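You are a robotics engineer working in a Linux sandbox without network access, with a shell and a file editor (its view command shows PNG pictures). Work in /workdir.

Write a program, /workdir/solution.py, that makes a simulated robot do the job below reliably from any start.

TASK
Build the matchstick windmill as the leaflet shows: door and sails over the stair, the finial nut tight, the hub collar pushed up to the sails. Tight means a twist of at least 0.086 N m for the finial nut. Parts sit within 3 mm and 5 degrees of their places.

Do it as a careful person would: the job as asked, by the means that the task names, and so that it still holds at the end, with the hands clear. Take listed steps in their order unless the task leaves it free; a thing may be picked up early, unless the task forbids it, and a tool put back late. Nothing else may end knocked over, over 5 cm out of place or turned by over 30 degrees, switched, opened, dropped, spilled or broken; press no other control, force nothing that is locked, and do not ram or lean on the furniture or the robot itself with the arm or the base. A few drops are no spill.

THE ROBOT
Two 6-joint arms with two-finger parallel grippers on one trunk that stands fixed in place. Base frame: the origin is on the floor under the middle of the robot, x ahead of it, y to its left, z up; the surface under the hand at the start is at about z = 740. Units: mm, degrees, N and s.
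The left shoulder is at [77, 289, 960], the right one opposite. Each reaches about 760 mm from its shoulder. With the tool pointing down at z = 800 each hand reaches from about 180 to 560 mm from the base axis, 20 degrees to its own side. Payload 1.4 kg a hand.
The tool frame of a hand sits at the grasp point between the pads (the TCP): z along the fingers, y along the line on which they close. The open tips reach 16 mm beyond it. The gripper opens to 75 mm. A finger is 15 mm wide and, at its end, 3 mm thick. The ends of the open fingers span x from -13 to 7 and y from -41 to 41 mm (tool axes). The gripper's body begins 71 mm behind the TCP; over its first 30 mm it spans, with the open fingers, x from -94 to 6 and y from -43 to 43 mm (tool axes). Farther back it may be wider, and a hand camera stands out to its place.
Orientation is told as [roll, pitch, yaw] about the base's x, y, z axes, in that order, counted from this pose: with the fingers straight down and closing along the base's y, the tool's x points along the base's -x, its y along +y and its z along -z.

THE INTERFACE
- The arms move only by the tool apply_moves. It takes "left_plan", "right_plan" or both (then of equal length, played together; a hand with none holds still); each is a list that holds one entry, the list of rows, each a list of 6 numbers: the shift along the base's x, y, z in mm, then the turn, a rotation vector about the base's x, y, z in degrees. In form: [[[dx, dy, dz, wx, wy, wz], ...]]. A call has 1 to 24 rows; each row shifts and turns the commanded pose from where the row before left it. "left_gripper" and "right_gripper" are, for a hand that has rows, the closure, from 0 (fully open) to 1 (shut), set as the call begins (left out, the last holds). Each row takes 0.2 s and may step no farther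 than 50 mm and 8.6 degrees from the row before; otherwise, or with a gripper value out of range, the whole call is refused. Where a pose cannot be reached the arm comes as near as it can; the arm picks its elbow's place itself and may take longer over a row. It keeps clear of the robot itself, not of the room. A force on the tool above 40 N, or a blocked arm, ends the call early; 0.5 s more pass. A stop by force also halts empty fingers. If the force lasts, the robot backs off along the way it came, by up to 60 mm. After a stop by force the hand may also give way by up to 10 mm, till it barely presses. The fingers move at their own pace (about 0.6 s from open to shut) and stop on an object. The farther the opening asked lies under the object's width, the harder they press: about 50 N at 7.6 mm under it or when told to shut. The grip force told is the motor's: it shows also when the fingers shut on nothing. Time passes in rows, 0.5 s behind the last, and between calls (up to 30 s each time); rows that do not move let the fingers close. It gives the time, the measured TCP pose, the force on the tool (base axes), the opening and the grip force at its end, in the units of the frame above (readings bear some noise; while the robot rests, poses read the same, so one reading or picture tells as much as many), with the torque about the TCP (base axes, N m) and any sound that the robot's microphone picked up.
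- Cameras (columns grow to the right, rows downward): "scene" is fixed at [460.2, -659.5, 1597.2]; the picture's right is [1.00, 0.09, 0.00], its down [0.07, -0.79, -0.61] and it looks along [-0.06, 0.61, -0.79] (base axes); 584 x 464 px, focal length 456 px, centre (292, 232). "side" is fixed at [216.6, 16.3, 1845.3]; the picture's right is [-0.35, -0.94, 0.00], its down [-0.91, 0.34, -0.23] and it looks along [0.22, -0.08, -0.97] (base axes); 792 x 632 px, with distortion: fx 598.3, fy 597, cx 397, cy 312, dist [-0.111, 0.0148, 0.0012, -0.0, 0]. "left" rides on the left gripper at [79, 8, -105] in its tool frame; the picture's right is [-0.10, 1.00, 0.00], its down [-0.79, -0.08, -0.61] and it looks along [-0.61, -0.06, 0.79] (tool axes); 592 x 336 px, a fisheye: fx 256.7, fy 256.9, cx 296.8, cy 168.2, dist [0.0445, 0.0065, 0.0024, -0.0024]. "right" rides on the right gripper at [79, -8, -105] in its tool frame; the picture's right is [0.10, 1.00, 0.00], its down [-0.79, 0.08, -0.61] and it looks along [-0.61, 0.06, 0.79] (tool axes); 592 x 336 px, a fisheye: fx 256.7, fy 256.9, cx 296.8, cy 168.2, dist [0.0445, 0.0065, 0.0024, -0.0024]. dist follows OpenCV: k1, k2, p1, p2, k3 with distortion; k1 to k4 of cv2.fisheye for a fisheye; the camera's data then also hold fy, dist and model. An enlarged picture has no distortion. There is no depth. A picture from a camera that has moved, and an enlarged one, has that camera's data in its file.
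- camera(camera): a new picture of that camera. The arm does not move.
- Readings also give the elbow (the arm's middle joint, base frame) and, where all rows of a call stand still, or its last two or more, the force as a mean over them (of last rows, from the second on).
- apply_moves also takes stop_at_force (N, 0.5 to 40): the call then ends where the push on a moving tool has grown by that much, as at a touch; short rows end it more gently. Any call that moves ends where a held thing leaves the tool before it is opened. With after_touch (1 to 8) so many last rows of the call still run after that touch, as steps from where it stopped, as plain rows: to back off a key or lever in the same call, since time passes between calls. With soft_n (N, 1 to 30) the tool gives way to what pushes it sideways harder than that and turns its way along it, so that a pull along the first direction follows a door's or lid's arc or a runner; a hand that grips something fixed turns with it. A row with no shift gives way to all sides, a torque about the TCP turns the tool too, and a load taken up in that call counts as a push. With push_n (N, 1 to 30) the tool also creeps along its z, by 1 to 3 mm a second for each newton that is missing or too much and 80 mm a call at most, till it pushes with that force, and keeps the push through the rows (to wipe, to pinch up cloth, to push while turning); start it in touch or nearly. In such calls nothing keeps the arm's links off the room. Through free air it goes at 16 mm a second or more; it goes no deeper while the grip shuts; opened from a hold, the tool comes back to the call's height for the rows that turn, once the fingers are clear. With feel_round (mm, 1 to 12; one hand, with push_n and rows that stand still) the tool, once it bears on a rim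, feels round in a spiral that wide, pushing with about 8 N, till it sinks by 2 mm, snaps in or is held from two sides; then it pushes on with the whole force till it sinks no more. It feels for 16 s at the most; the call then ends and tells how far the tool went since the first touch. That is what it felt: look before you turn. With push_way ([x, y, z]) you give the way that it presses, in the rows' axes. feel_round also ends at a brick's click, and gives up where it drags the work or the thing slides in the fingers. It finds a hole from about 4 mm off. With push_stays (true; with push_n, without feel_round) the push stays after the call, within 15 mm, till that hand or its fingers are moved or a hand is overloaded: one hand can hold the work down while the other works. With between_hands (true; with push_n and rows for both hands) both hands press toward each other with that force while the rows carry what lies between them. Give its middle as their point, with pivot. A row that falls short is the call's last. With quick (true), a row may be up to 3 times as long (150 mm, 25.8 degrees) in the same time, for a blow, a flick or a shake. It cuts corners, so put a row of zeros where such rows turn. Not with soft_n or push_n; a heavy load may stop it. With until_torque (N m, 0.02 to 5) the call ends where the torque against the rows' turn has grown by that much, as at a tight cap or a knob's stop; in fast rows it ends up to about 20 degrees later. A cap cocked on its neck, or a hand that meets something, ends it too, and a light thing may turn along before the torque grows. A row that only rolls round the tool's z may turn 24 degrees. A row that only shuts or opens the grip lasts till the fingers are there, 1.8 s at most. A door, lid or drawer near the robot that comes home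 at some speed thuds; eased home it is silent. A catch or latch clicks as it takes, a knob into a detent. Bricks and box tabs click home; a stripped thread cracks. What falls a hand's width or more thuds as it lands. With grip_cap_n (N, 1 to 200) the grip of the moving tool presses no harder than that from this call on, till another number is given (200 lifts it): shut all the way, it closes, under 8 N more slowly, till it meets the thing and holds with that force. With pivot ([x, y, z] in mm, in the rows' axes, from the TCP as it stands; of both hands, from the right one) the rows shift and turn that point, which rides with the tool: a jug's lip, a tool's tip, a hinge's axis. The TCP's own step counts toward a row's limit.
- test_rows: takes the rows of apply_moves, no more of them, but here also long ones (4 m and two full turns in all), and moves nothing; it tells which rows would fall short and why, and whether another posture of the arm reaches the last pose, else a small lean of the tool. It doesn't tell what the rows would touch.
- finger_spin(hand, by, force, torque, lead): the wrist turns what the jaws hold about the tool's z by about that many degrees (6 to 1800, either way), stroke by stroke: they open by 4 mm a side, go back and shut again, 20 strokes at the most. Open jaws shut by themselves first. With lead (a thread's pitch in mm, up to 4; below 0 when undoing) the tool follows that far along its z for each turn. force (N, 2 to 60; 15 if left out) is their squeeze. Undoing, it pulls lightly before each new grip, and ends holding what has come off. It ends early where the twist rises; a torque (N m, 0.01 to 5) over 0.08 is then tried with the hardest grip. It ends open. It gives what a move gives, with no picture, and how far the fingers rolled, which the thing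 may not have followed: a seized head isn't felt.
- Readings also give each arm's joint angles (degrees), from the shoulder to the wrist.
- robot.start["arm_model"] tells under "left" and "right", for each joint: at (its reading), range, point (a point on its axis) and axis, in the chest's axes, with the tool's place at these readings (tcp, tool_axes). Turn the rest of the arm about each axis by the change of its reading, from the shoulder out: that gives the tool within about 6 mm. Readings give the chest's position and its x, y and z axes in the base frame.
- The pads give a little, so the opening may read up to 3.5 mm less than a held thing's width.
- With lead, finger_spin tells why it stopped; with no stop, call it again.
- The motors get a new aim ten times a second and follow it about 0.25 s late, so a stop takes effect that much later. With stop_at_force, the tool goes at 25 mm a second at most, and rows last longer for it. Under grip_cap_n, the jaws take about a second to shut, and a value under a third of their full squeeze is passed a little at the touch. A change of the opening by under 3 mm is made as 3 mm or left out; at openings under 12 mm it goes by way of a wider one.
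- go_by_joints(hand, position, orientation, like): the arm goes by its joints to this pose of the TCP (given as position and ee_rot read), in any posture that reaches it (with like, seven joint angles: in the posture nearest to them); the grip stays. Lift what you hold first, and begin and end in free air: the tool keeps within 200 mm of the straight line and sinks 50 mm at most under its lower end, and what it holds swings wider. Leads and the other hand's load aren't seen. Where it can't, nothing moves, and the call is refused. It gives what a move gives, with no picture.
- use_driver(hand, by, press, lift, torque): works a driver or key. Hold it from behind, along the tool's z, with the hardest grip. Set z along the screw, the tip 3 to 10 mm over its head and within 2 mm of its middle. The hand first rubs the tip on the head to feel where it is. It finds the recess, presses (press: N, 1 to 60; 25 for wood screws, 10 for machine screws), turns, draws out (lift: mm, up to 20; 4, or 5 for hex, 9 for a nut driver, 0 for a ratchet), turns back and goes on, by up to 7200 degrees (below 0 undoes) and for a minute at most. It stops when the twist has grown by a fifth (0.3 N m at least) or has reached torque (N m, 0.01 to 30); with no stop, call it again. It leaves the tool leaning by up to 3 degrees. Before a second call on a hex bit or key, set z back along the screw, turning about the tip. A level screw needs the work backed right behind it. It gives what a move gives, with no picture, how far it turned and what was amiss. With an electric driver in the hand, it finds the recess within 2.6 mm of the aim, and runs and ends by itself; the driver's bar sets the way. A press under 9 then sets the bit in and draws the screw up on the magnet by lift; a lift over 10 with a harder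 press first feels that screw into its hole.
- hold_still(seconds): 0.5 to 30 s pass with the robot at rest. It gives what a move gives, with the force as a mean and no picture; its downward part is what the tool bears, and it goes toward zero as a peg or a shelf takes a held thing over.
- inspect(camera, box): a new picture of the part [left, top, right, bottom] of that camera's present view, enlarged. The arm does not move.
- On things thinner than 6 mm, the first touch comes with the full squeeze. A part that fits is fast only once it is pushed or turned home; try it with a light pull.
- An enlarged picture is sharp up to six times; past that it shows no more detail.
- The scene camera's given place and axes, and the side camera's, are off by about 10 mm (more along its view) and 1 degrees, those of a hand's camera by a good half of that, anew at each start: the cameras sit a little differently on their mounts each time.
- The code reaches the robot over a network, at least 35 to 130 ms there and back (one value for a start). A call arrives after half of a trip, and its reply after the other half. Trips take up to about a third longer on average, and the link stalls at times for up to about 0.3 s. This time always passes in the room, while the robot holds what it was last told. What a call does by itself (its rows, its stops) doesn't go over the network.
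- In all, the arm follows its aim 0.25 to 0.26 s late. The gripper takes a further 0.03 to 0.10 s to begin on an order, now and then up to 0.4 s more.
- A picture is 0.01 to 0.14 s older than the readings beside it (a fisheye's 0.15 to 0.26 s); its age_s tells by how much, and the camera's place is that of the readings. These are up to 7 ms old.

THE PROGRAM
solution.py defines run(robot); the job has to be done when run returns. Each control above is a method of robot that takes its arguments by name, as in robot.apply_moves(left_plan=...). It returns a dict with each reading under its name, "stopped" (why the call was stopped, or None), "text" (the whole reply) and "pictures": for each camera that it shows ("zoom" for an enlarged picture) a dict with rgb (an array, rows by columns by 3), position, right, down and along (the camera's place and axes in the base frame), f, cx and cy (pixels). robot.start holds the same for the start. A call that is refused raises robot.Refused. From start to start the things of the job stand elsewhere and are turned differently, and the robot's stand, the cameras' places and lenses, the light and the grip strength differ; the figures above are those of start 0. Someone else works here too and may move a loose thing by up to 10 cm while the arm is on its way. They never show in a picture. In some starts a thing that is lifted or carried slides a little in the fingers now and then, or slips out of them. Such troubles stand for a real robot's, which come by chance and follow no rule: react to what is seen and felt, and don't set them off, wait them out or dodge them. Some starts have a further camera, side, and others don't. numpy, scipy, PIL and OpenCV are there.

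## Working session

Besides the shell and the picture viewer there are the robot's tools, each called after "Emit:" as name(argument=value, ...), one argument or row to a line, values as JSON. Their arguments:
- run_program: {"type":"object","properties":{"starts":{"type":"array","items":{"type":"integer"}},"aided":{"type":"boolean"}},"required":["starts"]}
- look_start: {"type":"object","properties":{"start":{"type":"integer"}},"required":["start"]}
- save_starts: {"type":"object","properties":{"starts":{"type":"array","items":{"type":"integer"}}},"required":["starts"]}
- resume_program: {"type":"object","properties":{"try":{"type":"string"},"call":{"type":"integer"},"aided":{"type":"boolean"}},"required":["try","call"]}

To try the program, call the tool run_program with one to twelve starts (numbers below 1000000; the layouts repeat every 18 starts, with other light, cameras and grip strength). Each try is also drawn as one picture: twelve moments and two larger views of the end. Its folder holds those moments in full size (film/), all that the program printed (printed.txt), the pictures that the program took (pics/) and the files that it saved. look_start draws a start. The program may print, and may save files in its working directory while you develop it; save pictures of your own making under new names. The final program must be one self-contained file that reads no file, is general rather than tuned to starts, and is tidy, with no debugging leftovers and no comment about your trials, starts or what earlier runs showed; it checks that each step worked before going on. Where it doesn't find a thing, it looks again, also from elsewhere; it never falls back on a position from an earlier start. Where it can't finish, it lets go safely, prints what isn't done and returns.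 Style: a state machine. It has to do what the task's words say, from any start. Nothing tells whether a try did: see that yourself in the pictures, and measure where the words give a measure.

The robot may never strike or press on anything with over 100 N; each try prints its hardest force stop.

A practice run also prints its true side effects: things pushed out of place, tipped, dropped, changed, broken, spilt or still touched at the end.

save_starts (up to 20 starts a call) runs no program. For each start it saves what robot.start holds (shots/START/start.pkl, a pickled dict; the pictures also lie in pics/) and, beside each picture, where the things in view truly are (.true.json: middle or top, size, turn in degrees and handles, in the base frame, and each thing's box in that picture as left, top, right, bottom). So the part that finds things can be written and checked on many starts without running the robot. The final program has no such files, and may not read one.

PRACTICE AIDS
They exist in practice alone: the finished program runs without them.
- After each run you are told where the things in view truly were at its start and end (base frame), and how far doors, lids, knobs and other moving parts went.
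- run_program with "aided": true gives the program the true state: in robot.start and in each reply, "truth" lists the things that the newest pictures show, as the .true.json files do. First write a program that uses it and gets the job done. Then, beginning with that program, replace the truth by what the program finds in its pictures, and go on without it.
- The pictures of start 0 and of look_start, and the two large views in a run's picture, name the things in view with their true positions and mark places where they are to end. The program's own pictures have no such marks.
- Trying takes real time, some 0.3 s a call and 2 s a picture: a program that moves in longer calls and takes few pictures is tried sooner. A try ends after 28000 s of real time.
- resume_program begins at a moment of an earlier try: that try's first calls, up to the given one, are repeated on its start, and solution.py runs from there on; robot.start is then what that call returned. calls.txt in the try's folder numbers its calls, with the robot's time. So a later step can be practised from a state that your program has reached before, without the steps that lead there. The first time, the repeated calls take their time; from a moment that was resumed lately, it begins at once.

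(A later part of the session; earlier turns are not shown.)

Emit:
run_program(
  starts=[0],
)

```text
start 0: the program ran to its end; ended at 2 s after 10 calls; force stops 0; side effects: none; picture: runs/002_start0/film.png
truly, at the start (base frame, mm): door tier middle [522.0, 294.0, 772.0], turned -36.0 degrees; wide tier middle [306.0, 31.0, 768.0], turned -115.0 degrees; mill gallery middle [343.0, 188.0, 766.0], turned 92.0 degrees; medium tier middle [562.0, 138.0, 772.0], turned -32.0 degrees; narrow tier middle [513.0, 434.0, 772.0], turned -128.0 degrees; door stair middle [599.0, 263.0, 758.0], turned -99.0 degrees; mill head middle [529.0, -172.0, 781.0], turned -40.0 degrees; mill roof middle [594.0, -401.0, 759.0], turned 0.0 degrees; tail vane middle [543.0, -335.0, 778.0], turned -90.0 degrees; wind shaft middle [401.0, -110.0, 760.0], turned -90.0 degrees; sail arm middle [493.0, -302.0, 764.0], turned -94.0 degrees; sail arm middle [374.0, -245.0, 818.0], turned 178.0 degrees; hub collar middle [374.0, -340.0, 763.0], turned -90.0 degrees; finial nut middle [557.0, -95.0, 761.0], turned -7.0 degrees; rubbing cork middle [319.0, -532.0, 771.0], turned -90.0 degrees; burnisher middle [389.0, -532.0, 779.0], turned -90.0 degrees
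truly, at the end (base frame, mm): door tier middle [522.0, 294.0, 772.0], turned -36.0 degrees; wide tier middle [306.0, 31.0, 768.0], turned -115.0 degrees; mill gallery middle [343.0, 188.0, 766.0], turned 92.0 degrees; medium tier middle [562.0, 138.0, 772.0], turned -32.0 degrees; narrow tier middle [513.0, 434.0, 772.0], turned -128.0 degrees; door stair middle [599.0, 263.0, 758.0], turned -99.0 degrees; mill head middle [529.0, -172.0, 781.0], turned -40.0 degrees; mill roof middle [594.0, -401.0, 759.0], turned 0.0 degrees; tail vane middle [543.0, -335.0, 778.0], turned -90.0 degrees; wind shaft middle [401.0, -110.0, 760.0], turned -90.0 degrees; sail arm middle [493.0, -302.0, 764.0], turned -94.0 degrees; sail arm middle [374.0, -245.0, 818.0], turned 178.0 degrees; hub collar middle [374.0, -340.0, 763.0], turned -90.0 degrees; finial nut middle [557.0, -95.0, 761.0], turned -7.0 degrees; rubbing cork middle [319.0, -532.0, 771.0], turned -90.0 degrees; burnisher middle [389.0, -532.0, 779.0], turned -90.0 degrees
3, 1845.3]), 'right': array([-0.3542, -0.9352,  0.    ]), 'down': array([-0.9096,  0.3445, -0.2323]), 'along': array([ 0.2172, -0.0823, -0.9726]), 'f': 4082.0, 'cx': 894.0, 'cy': 1194.5, 'age_s': 0.074, 'rgb': (632, 792, 3)}
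{'position': array([ 216.6,   16.3, 1845.3]), 'right': array([-0.3542, -0.9352,  0.    ]), 'down': array([-0.9096,  0.3445, -0.2323]), 'along': array([ 0.2172, -0.0823, -0.9726]), 'f': 4086.0, 'cx': 444.6, 'cy': 1332.8, 'age_s': 0.074, 'rgb': (632, 792, 3)}
2.32 times; it has an f, cx and cy of its own
{'position': array([ 235.5,  122.5, 1071.8]), 'right': array([0.1039, 0.9946, 0.004 ]), 'down': array([ 0.7874, -0.0846,  0.6107]), 'along': array([ 0.6077, -0.0603, -0.7918]), 'f': 595.2, 'cx': 316.3, 'cy': 527.6, 'age_s': 0.199, 'rgb': (592, 592, 3)}
t: 2.0
left_position: [315.0, 113.1, 995.4]
left_ee_rot: [0.1, -0.3, -0.4]
left_ft_force: [-1.9, 2.3, -1.9]
left_moment: [0.02, -0.03, -0.03]
left_grip_width: 74.9
left_grasp_force: 0.1
left_joint angles: [32.1, 17.8, 0.0, 80.4, 81.6, 90.2, 31.8]
left_elbow: [144.9, 245.9, 1211.2]
right_position: [254.6, -474.7, 963.8]
right_ee_rot: [-0.3, 0.2, -0.6]
right_ft_force: [0.1, -0.2, 0.1]
right_moment: [0.01, -0.01, 0.02]
right_grip_width: 74.9
right_grasp_force: 0.1
right_joint angles: [-36.1, 5.3, 0.0, 102.7, 72.0, 90.3, -35.5]
right_elbow: [95.9, -326.0, 1223.0]
left joints allow a turn about the tool's z of: [160.0, -80.0]
chest position: [0.0, 0.2, 960.1]
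chest axes: [[1.0, 0.0, 0.0], [0.0, 1.0, 0.0], [0.0, 0.0, 1.0]]
dict_keys(['stopped', 'text', 't', 'left_position', 'left_ee_rot', 'left_ft_force', 'left_moment', 'left_grip_width', 'left_grasp_force', 'left_joint angles', 'left_elbow', 'right_position', 'right_ee_rot', 'right_ft_force', 'right_moment', 'right_grip_width', 'right_grasp_force', 'right_joint angles', 'right_elbow', "left joints allow a turn about the tool's z of", 'chest position', 'chest axes', 'pictures']) dict_keys([])
taken
dict_keys(['stopped', 'text', 'taken', 'pictures']) dict_keys(['left'])
['Refused', '__class__', '__copy__', '__deepcopy__', '__delattr__', '__dict__', '__dir__', '__doc__', '__eq__', '__firstlineno__', '__format__', '__ge__', '__getattr__', '__getattribute__', '__getstate__', '__gt__', '__hash__', '__init__', '__init_subclass__', '__le__', '__lt__', '__module__', '__ne__', '__new__', '__reduce__', '__reduce_ex__', '__repr__', '__setattr__', '__sizeof__', '__static_attributes__', '__str__', '__subclasshook__', '__weakref__', '_answer', '_n', 'start']
```

```bash
cd /workdir; ls -R runs | head -60; cat runs/002_start0/printed.txt | head -30; cat runs/002_start0/calls.txt
```

```text
runs:
002_start0

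runs/002_start0:
calls.txt
film
film.png
pics
printed.txt
solution.py

runs/002_start0/film:
00_0s.png
01_0s.png
02_0s.png
03_0s.png
04_0s.png
05_0s.png
06_2s.png
07_2s.png
08_2s.png
09_2s.png
10_2s.png
11_2s.png

runs/002_start0/pics:
000_left.json
000_left.png
000_right.json
000_right.png
000_scene.json
000_scene.png
000_side.json
000_side.png
001_zoom.json
001_zoom.png
002_zoom.json
002_zoom.png
003_zoom.json
003_zoom.png
004_zoom.json
004_zoom.png
005_zoom.json
005_zoom.png
006_zoom.json
006_zoom.png
007_zoom.json
007_zoom.png
008_zoom.json
008_zoom.png
010_left.json
010_left.png
dict_keys(['stopped', 'text', 't', 'left_position', 'left_ee_rot', 'left_ft_force', 'left_moment', 'left_grip_width', 'left_grasp_force', 'left_joint angles', 'left_elbow', 'right_position', 'right_ee_rot', 'right_ft_force', 'right_moment', 'right_grip_width', 'right_grasp_force', 'right_joint angles', 'right_elbow', 'chest position', 'chest axes', 'pictures', 'arm_model'])
2.72 times; it has an f, cx and cy of its own
{'position': array([ 216.6,   16.3, 1845.3]), 'right': array([-0.3542, -0.9352,  0.    ]), 'down': array([-0.9096,  0.3445, -0.2323]), 'along': array([ 0.2172, -0.0823, -0.9726]), 'f': 1625.5, 'cx': 672.1, 'cy': 766.8, 'age_s': 0.066, 'rgb': (632, 792, 3)}
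{'position': array([ 216.6,   16.3, 1845.3]), 'right': array([-0.3542, -0.9352,  0.    ]), 'down': array([-0.9096,  0.3445, -0.2323]), 'along': array([ 0.2172, -0.0823, -0.9726]), 'f': 3956.3, 'cx': 1559.9, 'cy': 1381.3, 'age_s': 0.076, 'rgb': (632, 792, 3)}
{'position': array([ 216.6,   16.3, 1845.3]), 'right': array([-0.3542, -0.9352,  0.    ]), 'down': array([-0.9096,  0.3445, -0.2323]), 'along': array([ 0.2172, -0.0823, -0.9726]), 'f': 3982.4, 'cx': 1021.4, 'cy': 1552.5, 'age_s': 0.075, 'rgb': (632, 792, 3)}
{'position': array([ 216.6,   16.3, 1845.3]), 'right': array([-0.3542, -0.9352,  0.    ]), 'down': array([-0.9096,  0.3445, -0.2323]), 'along': array([ 0.2172, -0.0823, -0.9726]), 'f': 3997.4, 'cx': 477.8, 'cy': 1727.0, 'age_s': 0.075, 'rgb': (632, 792, 3)}
{'position': array([ 216.6,   16.3, 1845.3]), 'right': array([-0.3542, -0.9352,  0.    ]), 'down': array([-0.9096,  0.3445, -0.2323]), 'along': array([ 0.2172, -0.0823, -0.9726]), 'f': 4066.3, 'cx': 1445.1, 'cy': 988.1, 'age_s': 0.075, 'rgb': (632, 792, 3)}
{'position': array([ 216.6,   16.3, 1845.3]), 'right': array([-0.3542, -0.9352,  0.    ]), 'down': array([-0.9096,  0.3445, -0.2323]), 'along': array([ 0.2172, -0.0823, -0.9726]), 'f': 4082.0, 'cx': 894.0, 'cy': 1194.5, 'age_s': 0.074, 'rgb': (632, 792, 3)}
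{'position': array([ 216.6,   16.3, 1845.3]), 'right': array([-0.3542, -0.9352,  0.    ]), 'down': array([-0.9096,  0.3445, -0.2323]), 'along': array([ 0.2172, -0.0823, -0.9726]), 'f': 4086.0, 'cx': 444.6, 'cy': 1332.8, 'age_s': 0.074, 'rgb': (632, 792, 3)}
2.32 times; it has an f, cx and cy of its own
{'position': array([ 235.5,  122.5, 1071.8]), 'right': array([0.1039, 0.9946, 0.004 ]), 'down': array([ 0.7874, -0.0846,  0.6107]), 'along': array([ 0.6077, -0.0603, -0.7918]), 'f': 595.2, 'cx': 316.3, 'cy': 527.6, 'age_s': 0.199, 'rgb': (592, 592, 3)}
t: 2.0
left_position: [315.0, 113.1, 995.4]
left_ee_rot: [0.1, -0.3, -0.4]
left_ft_force: [-1.9, 2.3, -1.9]
left_moment: [0.02, -0.03, -0.03]
left_grip_width: 74.9
left_grasp_force: 0.1
left_joint angles: [32.1, 17.8, 0.0, 80.4, 81.6, 90.2, 31.8]
left_elbow: [144.9, 245.9, 1211.2]
right_position: [254.6, -474.7, 963.8]
right_ee_rot: [-0.3, 0.2, -0.6]
right_ft_force: [0.1, -0.2, 0.1]
right_moment: [0.01, -0.01, 0.02]
right_grip_width: 74.9
right_grasp_force: 0.1
right_joint angles: [-36.1, 5.3, 0.0, 102.7, 72.0, 90.3, -35.5]
right_elbow: [95.9, -326.0, 1223.0]
left joints allow a turn about the tool's z of: [160.0, -80.0]
chest position: [0.0, 0.2, 960.1]
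1 0.1 s inspect
2 0.2 s inspect
3 0.3 s inspect
4 0.4 s inspect
5 0.5 s inspect
6 0.6 s inspect
7 0.7 s inspect
8 0.8 s inspect
9 2.0 s apply_moves
10 2.1 s camera
```

View /workdir/runs/002_start0/pics/001_zoom.png

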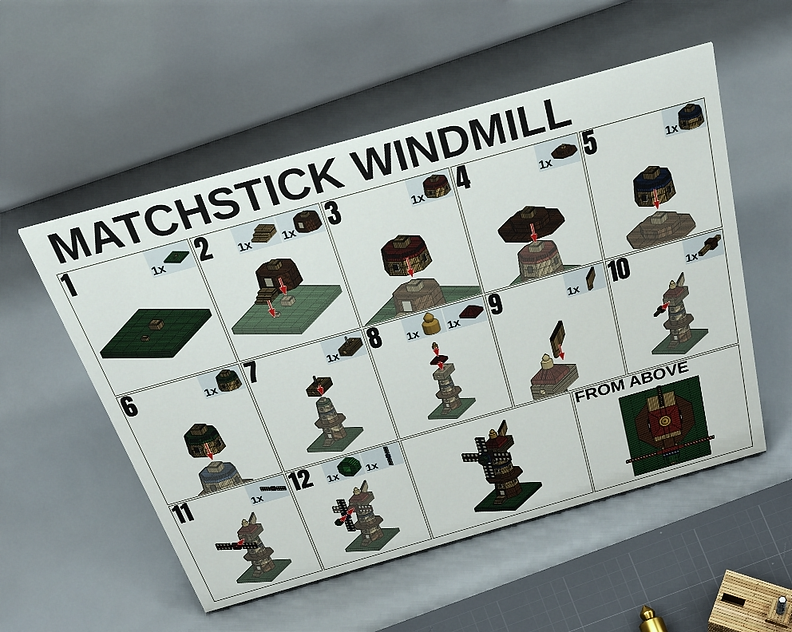

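View /workdir/runs/002_start0/pics/002_zoom.png

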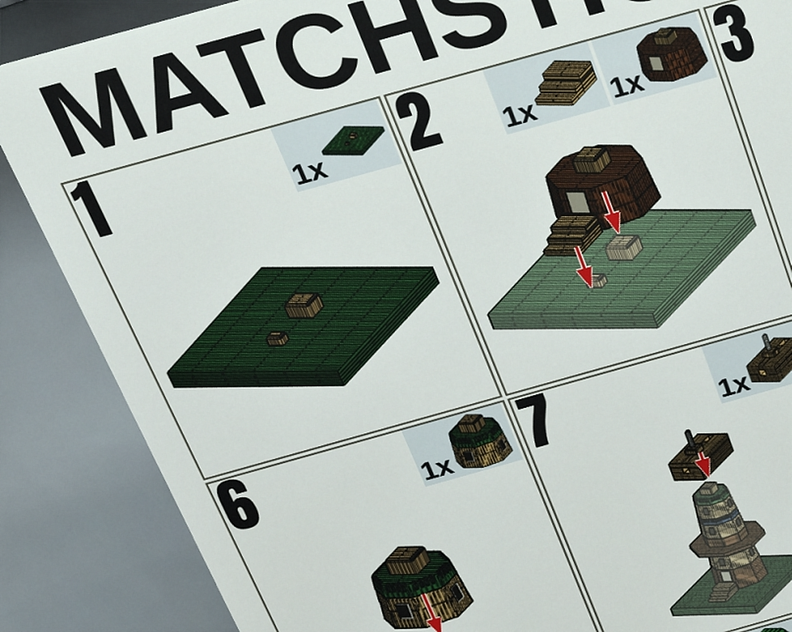

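View /workdir/runs/002_start0/pics/004_zoom.png

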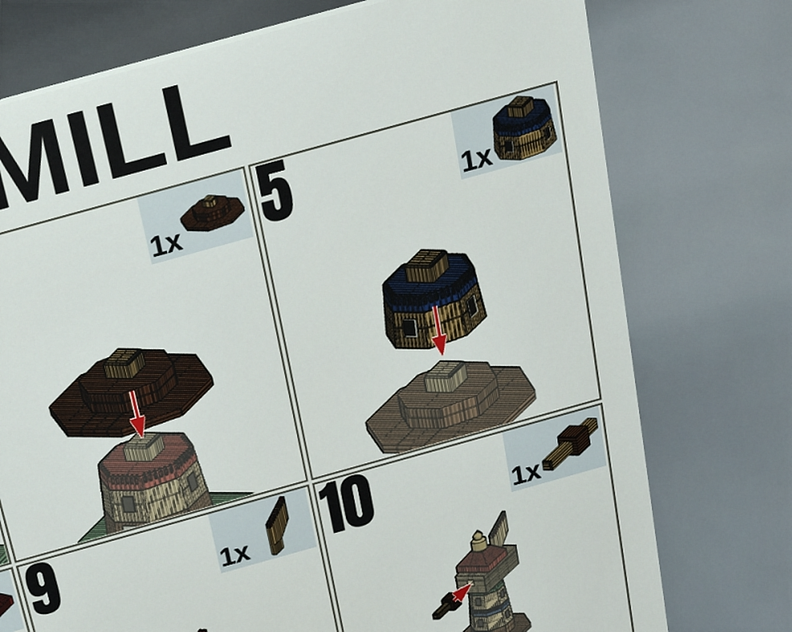

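View /workdir/runs/002_start0/pics/006_zoom.png

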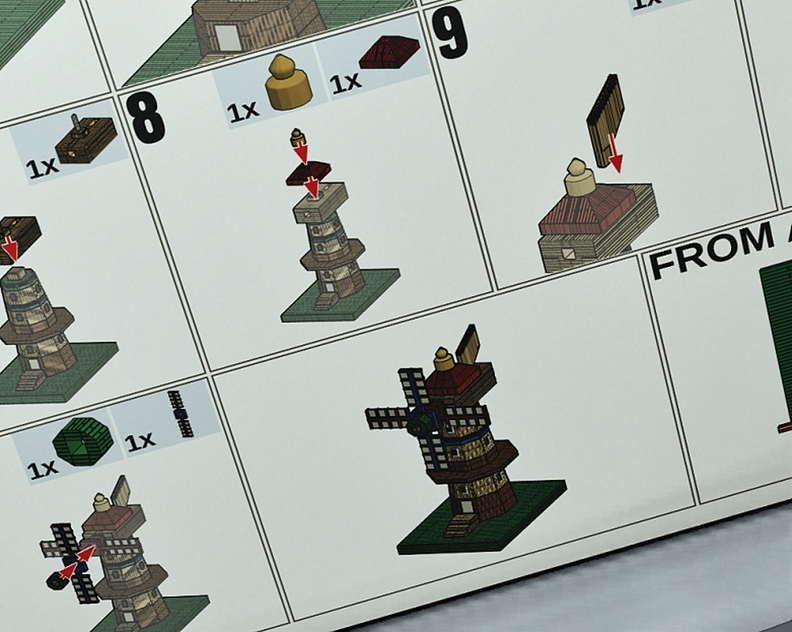

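View /workdir/runs/002_start0/film.png

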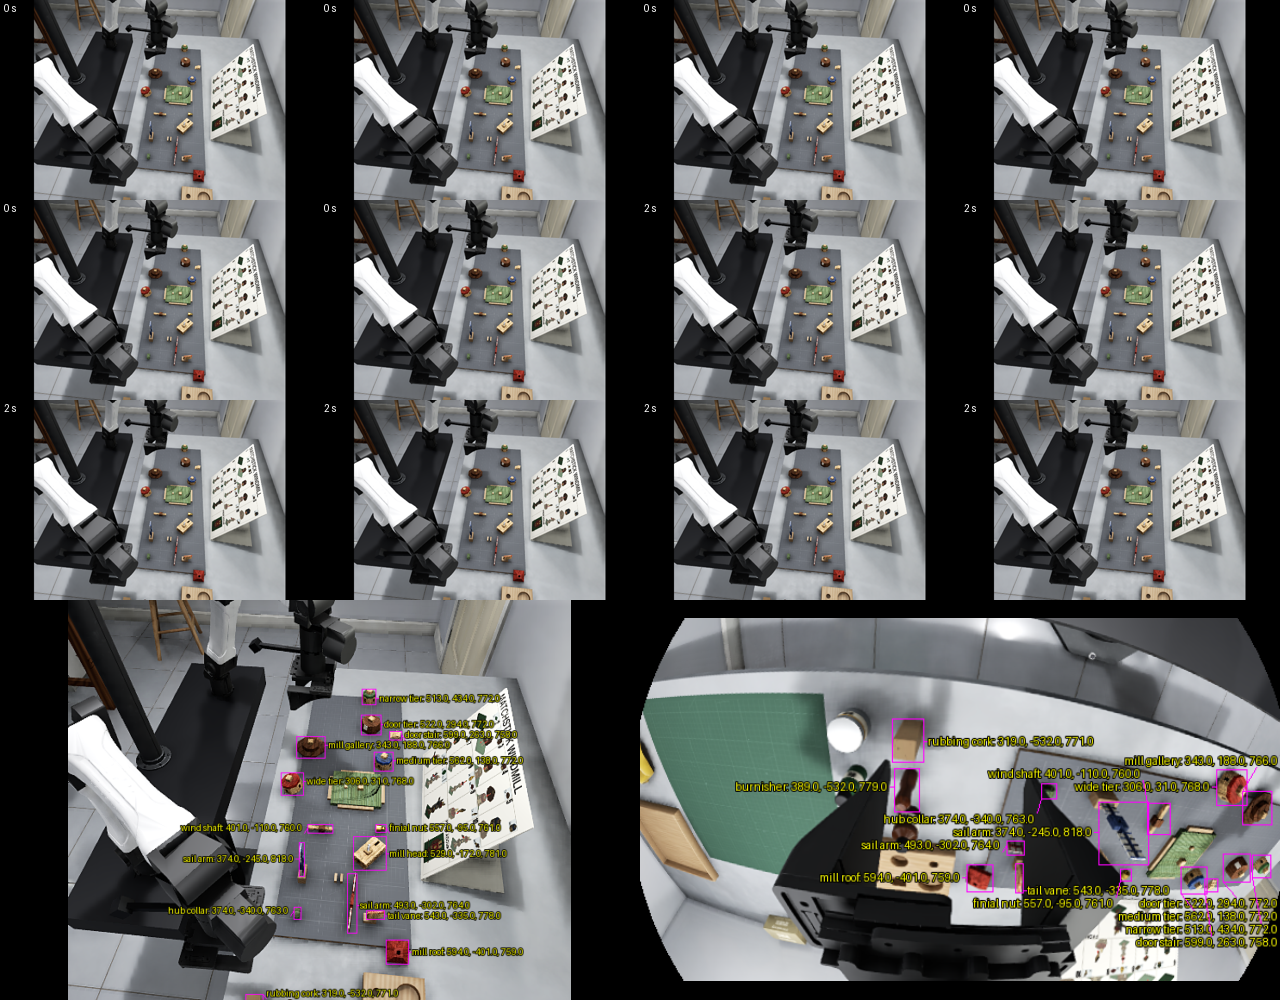

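View /workdir/runs/002_start0/pics/005_zoom.png

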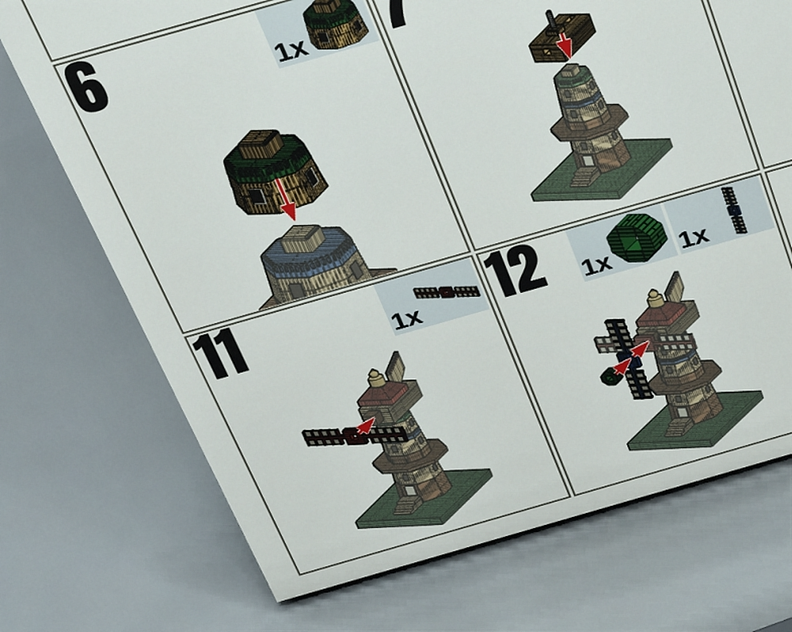

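View /workdir/runs/002_start0/pics/007_zoom.png

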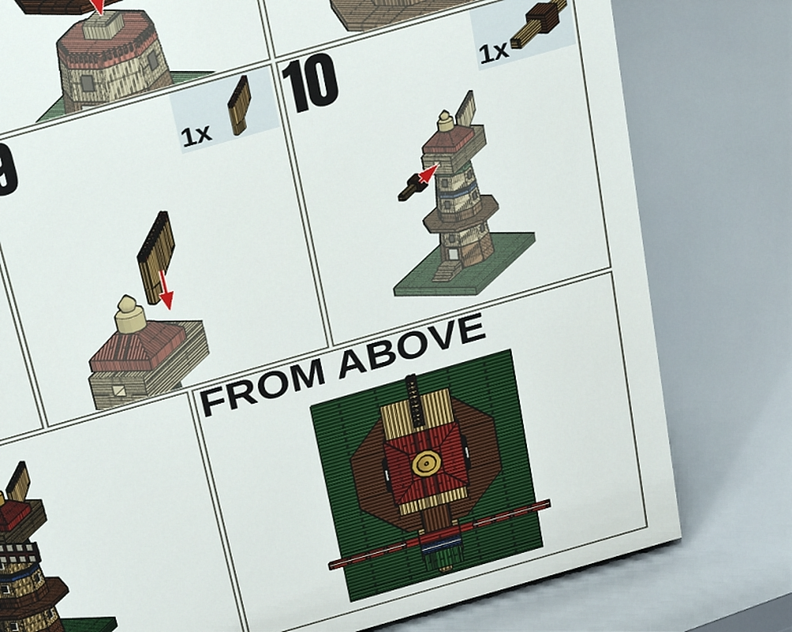

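View /workdir/runs/002_start0/pics/008_zoom.png

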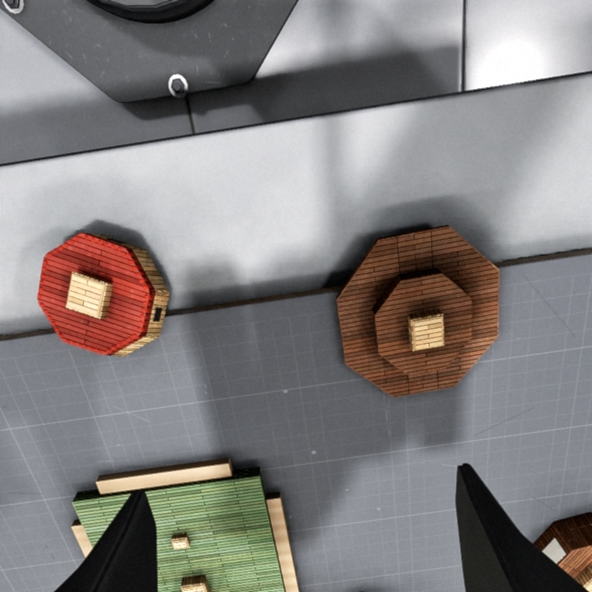

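```bash
cd /workdir; mkdir -p dev; cat > dev/kin0.py <<'EOF'
import pickle, numpy as np
from scipy.spatial.transform import Rotation as Rot
np.set_printoptions(precision=2, suppress=True, linewidth=150)
def fk_model(m,q):
    T=np.eye(4); T[:3,:3]=np.array(m['tool_axes']).T; T[:3,3]=m['tcp']
    pts=[]
    M=np.eye(4); out=[]
    for i in range(7):
        a=np.array(m['axis'][i]); p=np.array(m['point'][i])
        out.append((M[:3,:3]@p+M[:3,3], M[:3,:3]@a))
        if np.linalg.norm(a)<.5: continue
        R=Rot.from_rotvec(a/np.linalg.norm(a)*np.radians(q[i]-m['at'][i])).as_matrix()
        A=np.eye(4); A[:3,:3]=R; A[:3,3]=p-R@p
        M=M@A
    return M@T,out
for s in (0,1,5,10):
    st=pickle.load(open(f'shots/{s}/start.pkl','rb'))
    print(s, st['chest position'], st['chest axes'], st['left_position'], st['right_position'], list(st['pictures']))
    for h in ('left','right'):
        m=st['arm_model'][h]
        T,o=fk_model(m,[0,0,0,90,0,90,0])
        print(h, m['range']); 
        if s==0:
            for p,a in o: print('  ',p,a)
        print(T[:3].ravel())
for s in range(18):
    st=pickle.load(open(f'shots/{s}/start.pkl','rb'))
    print(s, st['chest position'], st['left_position'], st['right_position'], st['left_ee_rot'], [ (c,p['rgb'].shape[:2],p['f'],p['position'].tolist() if c in('scene','side') else '') for c,p in st['pictures'].items()])
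EOF
python3 dev/kin0.py
```

```text
0 [0.0, 0.2, 960.1] [[1.0, 0.0004, 0.0], [-0.0004, 1.0, 0.0], [0.0, 0.0, 1.0]] [314.7, 113.3, 967.5] [254.7, -474.6, 963.9] ['scene', 'right', 'left', 'side']
left [[-148.0, 173.0], [-88.0, 118.0], [0.0, 0.0], [2.0, 175.0], [-88.0, 88.0], [2.0, 178.0], [-118.0, 118.0]]
   [ 60.  300.  -40.9] [ 0.  0. -1.]
   [ 80.   299.93   0.  ] [-0.  1.  0.]
   [ 80.   299.93   0.  ] [0. 0. 0.]
   [ 80.03 300.02 264.01] [-0.  1.  0.]
   [324.99 299.96 323.98] [-0.  1.  0.]
   [399.04 300.04 363.48] [0. 0. 1.]
   [434.29 300.01 324.03] [-1. -0.  0.]
[ -0.    -0.     1.   565.26  -0.     1.     0.   300.01  -1.    -0.    -0.   280.02]
right [[-148.0, 173.0], [-88.0, 118.0], [0.0, 0.0], [2.0, 175.0], [-88.0, 88.0], [2.0, 178.0], [-118.0, 118.0]]
   [  60.  -300.   -40.9] [0. 0. 1.]
   [  80.04 -299.99    0.  ] [0. 1. 0.]
   [  80.04 -299.99    0.  ] [0. 0. 0.]
   [  80.   -299.97  264.04] [ 0.  1. -0.]
   [ 325.07 -299.97  323.98] [0. 1. 0.]
   [ 399.07 -300.01  363.48] [-0.  0. -1.]
   [ 434.37 -300.04  323.93] [ 1. -0. -0.]
[  -0.     -0.      1.    565.32   -0.      1.     -0.   -300.01   -1.     -0.     -0.    279.88]
1 [0.1, 0.0, 960.1] [[1.0, 0.0, 0.0], [0.0, 1.0, 0.0], [0.0, 0.0, 1.0]] [301.4, 138.0, 967.8] [305.4, -128.8, 1010.6] ['scene', 'right', 'left', 'side']
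left [[-148.0, 173.0], [-88.0, 118.0], [0.0, 0.0], [2.0, 175.0], [-88.0, 88.0], [2.0, 178.0], [-118.0, 118.0]]
[  0.     0.     1.   565.36  -0.     1.    -0.   300.01  -1.     0.     0.   280.02]
right [[-148.0, 173.0], [-88.0, 118.0], [0.0, 0.0], [2.0, 175.0], [-88.0, 88.0], [2.0, 178.0], [-118.0, 118.0]]
[   0.      0.      1.    565.33    0.      1.      0.   -300.     -1.     -0.      0.    280.03]
5 [0.1, -0.0, 960.1] [[1.0, 0.0004, 0.0], [-0.0004, 1.0, 0.0], [0.0, 0.0, 1.0]] [266.1, 463.4, 965.4] [302.9, -135.5, 967.9] ['scene', 'right', 'left', 'side']
left [[-148.0, 173.0], [-88.0, 118.0], [0.0, 0.0], [2.0, 175.0], [-88.0, 88.0], [2.0, 178.0], [-118.0, 118.0]]
[ -0.     0.     1.   565.32  -0.     1.    -0.   299.93  -1.    -0.    -0.   279.97]
right [[-148.0, 173.0], [-88.0, 118.0], [0.0, 0.0], [2.0, 175.0], [-88.0, 88.0], [2.0, 178.0], [-118.0, 118.0]]
[  -0.      0.      1.    565.28   -0.      1.     -0.   -300.06   -1.      0.     -0.    279.91]
10 [-0.0, 0.2, 959.9] [[1.0, 0.0, 0.0], [0.0, 1.0, 0.0], [0.0, 0.0, 1.0]] [280.7, 179.6, 1006.1] [283.8, -436.8, 964.7] ['scene', 'right', 'left', 'side']
left [[-148.0, 173.0], [-88.0, 118.0], [0.0, 0.0], [2.0, 175.0], [-88.0, 88.0], [2.0, 178.0], [-118.0, 118.0]]
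[ -0.     0.     1.   565.3   -0.     1.    -0.   299.97  -1.    -0.    -0.   280.  ]
right [[-148.0, 173.0], [-88.0, 118.0], [0.0, 0.0], [2.0, 175.0], [-88.0, 88.0], [2.0, 178.0], [-118.0, 118.0]]
[  -0.     -0.      1.    565.38   -0.      1.     -0.   -300.08   -1.     -0.     -0.    279.98]
0 [0.0, 0.2, 960.1] [314.7, 113.3, 967.5] [254.7, -474.6, 963.9] [0.2, 0.0, -0.3] [('scene', (464, 584), 455.9, [460.2, -659.5, 1597.2]), ('right', (336, 592), 256.7, ''), ('left', (336, 592), 256.7, ''), ('side', (632, 792), 598.3, [216.6, 16.3, 1845.3])]
1 [0.1, 0.0, 960.1] [301.4, 138.0, 967.8] [305.4, -128.8, 1010.6] [-0.6, 0.3, -0.6] [('scene', (464, 584), 507.6, [517.2, -644.2, 1457.7]), ('right', (336, 592), 256.7, ''), ('left', (336, 592), 256.7, ''), ('side', (632, 792), 764.5, [12.8, 312.4, 2073.3])]
2 [0.0, -0.1, 959.9] [312.5, 120.1, 967.5] [274.9, -189.5, 1022.8] [0.3, -0.2, -0.3] [('scene', (464, 584), 505.9, [65.1, 828.1, 1475.4]), ('right', (336, 592), 256.7, ''), ('left', (336, 592), 256.7, ''), ('side', (632, 792), 561.5, [332.3, 200.2, 1837.7])]
3 [0.1, -0.0, 960.1] [343.7, 274.7, 967.7] [296.9, -408.3, 963.3] [-0.7, 0.0, -0.2] [('scene', (464, 584), 637.4, [812.7, 1076.6, 1582.7]), ('right', (336, 592), 256.7, ''), ('left', (336, 592), 256.7, ''), ('side', (632, 792), 653.7, [130.7, -261.7, 1800.0])]
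4 [-0.0, -0.0, 960.1] [312.1, 112.1, 967.9] [299.6, -145.9, 994.9] [-0.4, 0.3, -0.7] [('scene', (464, 584), 525.9, [576.5, 680.2, 1469.1]), ('right', (336, 592), 256.7, ''), ('left', (336, 592), 256.7, ''), ('side', (632, 792), 725.8, [-22.8, 823.4, 1206.2])]
5 [0.1, -0.0, 960.1] [266.1, 463.4, 965.4] [302.9, -135.5, 967.9] [0.2, 0.0, 0.6] [('scene', (464, 584), 504.4, [599.2, -700.6, 1459.9]), ('right', (336, 592), 256.7, ''), ('left', (336, 592), 256.7, ''), ('side', (632, 792), 764.5, [172.5, 362.8, 1819.4])]
6 [-0.1, -0.2, 959.9] [305.9, 251.9, 1022.1] [265.4, -68.3, 966.9] [0.2, -0.1, -0.2] [('scene', (464, 584), 637.4, [-11.3, 1175.4, 1753.6]), ('right', (336, 592), 256.7, ''), ('left', (336, 592), 256.7, ''), ('side', (632, 792), 764.5, [672.0, 305.1, 2202.3])]
7 [0.0, -0.0, 960.0] [253.7, 303.3, 1015.0] [269.1, -1.1, 968.6] [0.7, -0.5, -1.1] [('scene', (464, 584), 624.7, [623.6, -634.7, 1800.3]), ('right', (336, 592), 256.7, ''), ('left', (336, 592), 256.7, ''), ('side', (632, 792), 764.5, [59.9, 593.7, 2073.0])]
8 [-0.0, 0.0, 960.0] [314.8, 112.8, 968.1] [303.7, -132.8, 996.6] [0.1, -0.4, -0.7] [('scene', (464, 584), 454.6, [679.8, -493.6, 1599.8]), ('right', (336, 592), 256.7, ''), ('left', (336, 592), 256.7, ''), ('side', (632, 792), 764.5, [-11.2, -210.0, 2096.0])]
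9 [0.2, -0.1, 960.2] [343.5, 241.0, 991.4] [283.8, -423.8, 965.4] [-0.6, 0.2, -0.3] [('scene', (464, 584), 637.4, [-382.0, -636.9, 1731.6]), ('right', (336, 592), 256.7, ''), ('left', (336, 592), 256.7, ''), ('side', (632, 792), 591.6, [610.6, 238.6, 1887.2])]
10 [-0.0, 0.2, 959.9] [280.7, 179.6, 1006.1] [283.8, -436.8, 964.7] [-0.3, 0.4, -0.3] [('scene', (464, 584), 588.7, [511.5, -714.9, 1500.1]), ('right', (336, 592), 256.7, ''), ('left', (336, 592), 256.7, ''), ('side', (632, 792), 739.7, [82.3, 141.5, 2207.4])]
11 [-0.0, 0.0, 960.0] [340.2, 372.0, 968.4] [312.1, -359.8, 964.1] [0.8, 0.0, -0.8] [('scene', (464, 584), 557.1, [-94.7, -282.9, 1658.4]), ('right', (336, 592), 256.7, ''), ('left', (336, 592), 256.7, ''), ('side', (632, 792), 710.2, [554.3, -30.0, 2253.4])]
12 [-0.0, -0.1, 959.9] [320.4, 232.9, 999.7] [298.9, -396.2, 964.5] [0.4, -0.2, -0.4] [('scene', (464, 584), 520.2, [669.7, 818.7, 1438.5]), ('right', (336, 592), 256.7, ''), ('left', (336, 592), 256.7, ''), ('side', (632, 792), 546.9, [205.3, 130.5, 1835.7])]
13 [-0.0, -0.1, 959.9] [293.8, 160.0, 1022.3] [263.8, -72.8, 966.7] [0.5, -0.2, -0.5] [('scene', (464, 584), 495.9, [579.7, -401.6, 1619.3]), ('right', (336, 592), 256.7, ''), ('left', (336, 592), 256.7, ''), ('side', (632, 792), 604.4, [138.0, 266.7, 1803.1])]
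14 [-0.2, -0.2, 960.1] [317.5, 237.0, 1012.1] [262.7, -70.8, 967.3] [0.2, -0.2, -0.2] [('scene', (464, 584), 635.2, [-146.9, 815.0, 1481.7]), ('right', (336, 592), 256.7, ''), ('left', (336, 592), 256.7, ''), ('side', (632, 792), 695.4, [181.8, 719.7, 2091.6])]
15 [0.0, -0.2, 959.9] [288.7, 272.4, 1022.7] [295.5, -407.7, 962.8] [0.4, -0.3, -0.1] [('scene', (464, 584), 407.2, [233.0, -513.9, 1648.7]), ('right', (336, 592), 256.7, ''), ('left', (336, 592), 256.7, ''), ('side', (632, 792), 600.4, [205.3, 233.8, 1857.8])]
16 [-0.2, -0.0, 960.0] [266.0, 461.0, 964.3] [311.0, -113.6, 968.3] [0.0, 0.4, 0.7] [('scene', (464, 584), 480.4, [204.4, 190.8, 1842.2]), ('right', (336, 592), 256.7, ''), ('left', (336, 592), 256.7, ''), ('side', (632, 792), 764.5, [-221.1, -529.9, 1912.8])]
17 [-0.0, -0.2, 960.0] [317.2, 95.4, 967.3] [312.3, -240.7, 1011.0] [-0.3, 0.4, -0.7] [('scene', (464, 584), 507.7, [419.8, -732.4, 1390.9]), ('right', (336, 592), 256.7, ''), ('left', (336, 592), 256.7, ''), ('side', (632, 792), 688.4, [237.1, 98.4, 1831.7])]
```

```bash
cd /workdir
cat > dev/kin.py <<'EOF'
import numpy as np
from scipy.spatial.transform import Rotation as Rot
DOWN = np.diag([-1.0, 1.0, -1.0])
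def rx(a): c,s=np.cos(a),np.sin(a); return np.array([[1,0,0],[0,c,-s],[0,s,c]])
def ry(a): c,s=np.cos(a),np.sin(a); return np.array([[c,0,s],[0,1,0],[-s,0,c]])
def rz(a): c,s=np.cos(a),np.sin(a); return np.array([[c,-s,0],[s,c,0],[0,0,1]])
def pose(R=None,p=(0,0,0)):
    T=np.eye(4)
    if R is not None: T[:3,:3]=R
    T[:3,3]=p
    return T
def inv(T): return pose(T[:3,:3].T,-T[:3,:3].T@T[:3,3])
def rpy(a): return Rot.from_euler('xyz',a,degrees=True).as_matrix()@DOWN
def to_rpy(R): return Rot.from_matrix(R@DOWN).as_euler('xyz',degrees=True)
def rotvec(R): return Rot.from_matrix(R).as_rotvec()
def expm(w): return Rot.from_rotvec(w).as_matrix()
SIDE={'left':1,'right':-1}
LO=np.radians([-148,-88,2,-88,2,-118]); HI=np.radians([173,118,175,88,178,118])
FORE=np.hypot(245,60); FA=np.arctan2(60,245)
def joints(r,h):
    q=np.radians(r[h+'_joint angles']); return q[[0,1,3,4,5,6]]
def fk(h,q,frames=False):
    s=SIDE[h]
    T1=pose(rz(-s*q[0]),(60,300*s,960))
    T2=T1@pose(ry(q[1]),(20,0,0))
    T3=T2@pose(ry(q[2]-np.pi/2),(0,0,264))
    T4=T3@pose(ry(q[3]),(245,0,60))
    T5=T4@pose(rz(s*(q[4]-np.pi/2)),(74,0,0))
    T6=T5@pose(rx(-s*q[5]))
    T=T6@pose(ry(np.pi/2),(166.3,0,-44))
    return (T,[T1,T2,T3,T4,T5,T6]) if frames else T
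def ik(h,T):
    s=SIDE[h]; R=T[:3,:3]
    W=T[:3,3]-166.3*R[:,2]-44*R[:,0]-np.array([60,300*s,960])
    a=np.arctan2(W[1],W[0]); Z=rz(-a); W=Z@W; z=Z@R[:,2]
    pit=np.arctan2(-z[2],z[0]); 
    if pit<-np.pi/2: pit+=2*np.pi
    sw=np.arcsin(np.clip(z[1],-1,1))
    r=W[0]-74*np.cos(pit)-20; hh=W[2]+74*np.sin(pit)
    d=np.hypot(r,hh); c=(d*d-264**2-FORE**2)/(2*264*FORE)
    if abs(c)>1: return None
    e=np.arccos(c)
    q2=np.arctan2(r,hh)-np.arctan2(FORE*np.sin(e),264+FORE*np.cos(e)); q3=e+FA
    q4=pit-(q2+q3-np.pi/2)
    R6=(rz(a)@ry(pit)@rz(sw)).T@R@ry(-np.pi/2)
    return np.array([-s*a,q2,q3,q4,s*sw+np.pi/2,-s*np.arctan2(R6[2,1],R6[1,1])])
def margin(q):
    return -1 if q is None else np.degrees(min((q-LO).min(),(HI-q).min(),q[2]-FA))
def read_pose(r,h): return pose(rpy(r[h+'_ee_rot']),r[h+'_position'])
if __name__=='__main__':
    import pickle
    np.set_printoptions(precision=2, suppress=True, linewidth=150)
    for i in range(4):
        st=pickle.load(open(f'shots/{i}/start.pkl','rb'))
        for h in SIDE:
            q=joints(st,h); T=fk(h,q); print(T[:3,3]-st[h+'_position'], to_rpy(T[:3,:3])-st[h+'_ee_rot'], np.degrees(ik(h,T)-q))
            p=st['pictures'][h]; C=pose(np.c_[p['right'],p['down'],p['along']],p['position']); print((inv(read_pose(st,h))@C)[:3].ravel().round(4).tolist())
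    rng=np.random.default_rng(0)
    for k in range(5):
        q=rng.uniform(LO,HI)*.7+np.array([0,0,.3,0,.4,0])
        for h in SIDE: print(np.degrees(ik(h,fk(h,q))-q))
EOF
python3 dev/kin.py
cat > solution.py <<'EOF'
import sys, os, time, pickle
import numpy as np
def run(robot):
    print(os.getcwd(), os.listdir('.'), os.path.exists('/workdir/dev/kin.py'), __file__ if '__file__' in globals() else None, os.cpu_count())
    log=[]
    def mv(rows,**k):
        t=time.time()
        r=robot.apply_moves(left_plan=[rows],**k)
        log.append((rows,{a:b for a,b in r.items() if a!='pictures'}))
        print(np.sum(rows,0).round(2).tolist(), r['t'], r['left_position'], r['left_ee_rot'], r['left_joint angles'], r['left_ft_force'], r['stopped'], round(time.time()-t,2))
    Z=[0]*6
    mv([Z]);mv([Z]);mv([Z])
    mv([[0,0,-20,0,0,0]]*5)
    mv([Z]);mv([Z]*5)
    for ax in range(3):
        for sg in (1,-1):
            for i in range(10):
                d=[0]*6; d[ax]=sg*1.0
                mv([d])
    for ax in range(3,6):
        for sg in (1,-1):
            for i in range(6):
                d=[0]*6; d[ax]=sg*0.5
                mv([d])
    t=time.time(); mv([[0,0,1,0,0,0]]*24)
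    for i in range(3):
        t=time.time(); robot.camera(camera='left'); print('cam',time.time()-t)
        t=time.time(); r=robot.inspect(camera='left',box=[200,50,400,150]); print('zoom',time.time()-t,r['pictures']['zoom']['rgb'].shape, r['text'])
    pickle.dump(log,open('log.pkl','wb'))
EOF
```

```text
[-0.14  0.33 -0.08] [ 0.08  0.06 -0.  ] [ 0. -0.  0.  0.  0.  0.]
[-0.0988, -0.7878, -0.6079, 79.4466, 0.9951, -0.0784, -0.06, 9.0482, -0.0004, -0.6109, 0.7917, -104.2691]
[-0.1  -0.01  0.16] [ 0.06 -0.03 -0.  ] [ 0.  0.  0. -0.  0.  0.]
[0.0966, -0.7885, -0.6074, 78.6007, 0.9954, 0.0761, 0.0595, -7.1674, -0.0007, -0.6104, 0.7921, -104.5902]
[ 0.02  0.29 -0.22] [ 0.07 -0.01 -0.  ] [ 0. -0.  0. -0.  0.  0.]
[-0.0961, -0.7863, -0.6104, 79.9265, 0.9953, -0.0766, -0.0581, 6.2809, -0.0011, -0.6132, 0.7901, -103.9544]
[-0.22 -0.14  0.18] [-0.08 -0.    0.  ] [ 0.  0. -0.  0.  0. -0.]
[0.0985, -0.7861, -0.6103, 80.0816, 0.9952, 0.0777, 0.0604, -7.7927, -0.0001, -0.6132, 0.7899, -104.8695]
[0.41 0.25 0.22] [-0.01 -0.09 -0.  ] [ 0.  0. -0.  0.  0.  0.]
[-0.0976, -0.7874, -0.6086, 80.672, 0.9952, -0.0775, -0.0592, 6.9202, -0.0005, -0.6116, 0.7912, -103.9474]
[ 0.17 -0.25  0.1 ] [ 0.02 -0.02  0.  ] [ 0.  0. -0.  0.  0.  0.]
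[0.0983, -0.7866, -0.6096, 80.1937, 0.9952, 0.0771, 0.0611, -7.7535, -0.001, -0.6125, 0.7905, -104.5382]
[ 0.47 -0.11 -0.04] [-0.01 -0.05 -0.  ] [ 0. -0. -0.  0.  0.  0.]
[-0.0971, -0.7868, -0.6094, 80.3306, 0.9952, -0.0772, -0.0589, 7.3497, -0.0008, -0.6123, 0.7906, -103.9976]
[ 0.19 -0.36  0.28] [-0.06 -0.11 -0.  ] [ 0. -0.  0. -0.  0.  0.]
[0.0988, -0.7865, -0.6097, 80.026, 0.9951, 0.078, 0.0607, -7.396, -0.0001, -0.6126, 0.7904, -104.7186]
[-180.     23.81   15.73   77.88  -69.03 -180.  ]
[-180.     23.81   15.73   77.88  -69.03 -180.  ]
[ 0.  0.  0. -0.  0.  0.]
[ 0.  0.  0. -0.  0.  0.]
[-180.     15.8     1.76  321.97  -81.32 -180.  ]
[-180.     15.8     1.76  321.97  -81.32 -180.  ]
[ -0.  -0.   0. 360.   0.   0.]
[ -0.  -0.   0. 360.   0.   0.]
[ 0. -0.  0.  0.  0.  0.]
[ 0. -0.  0.  0.  0.  0.]
```

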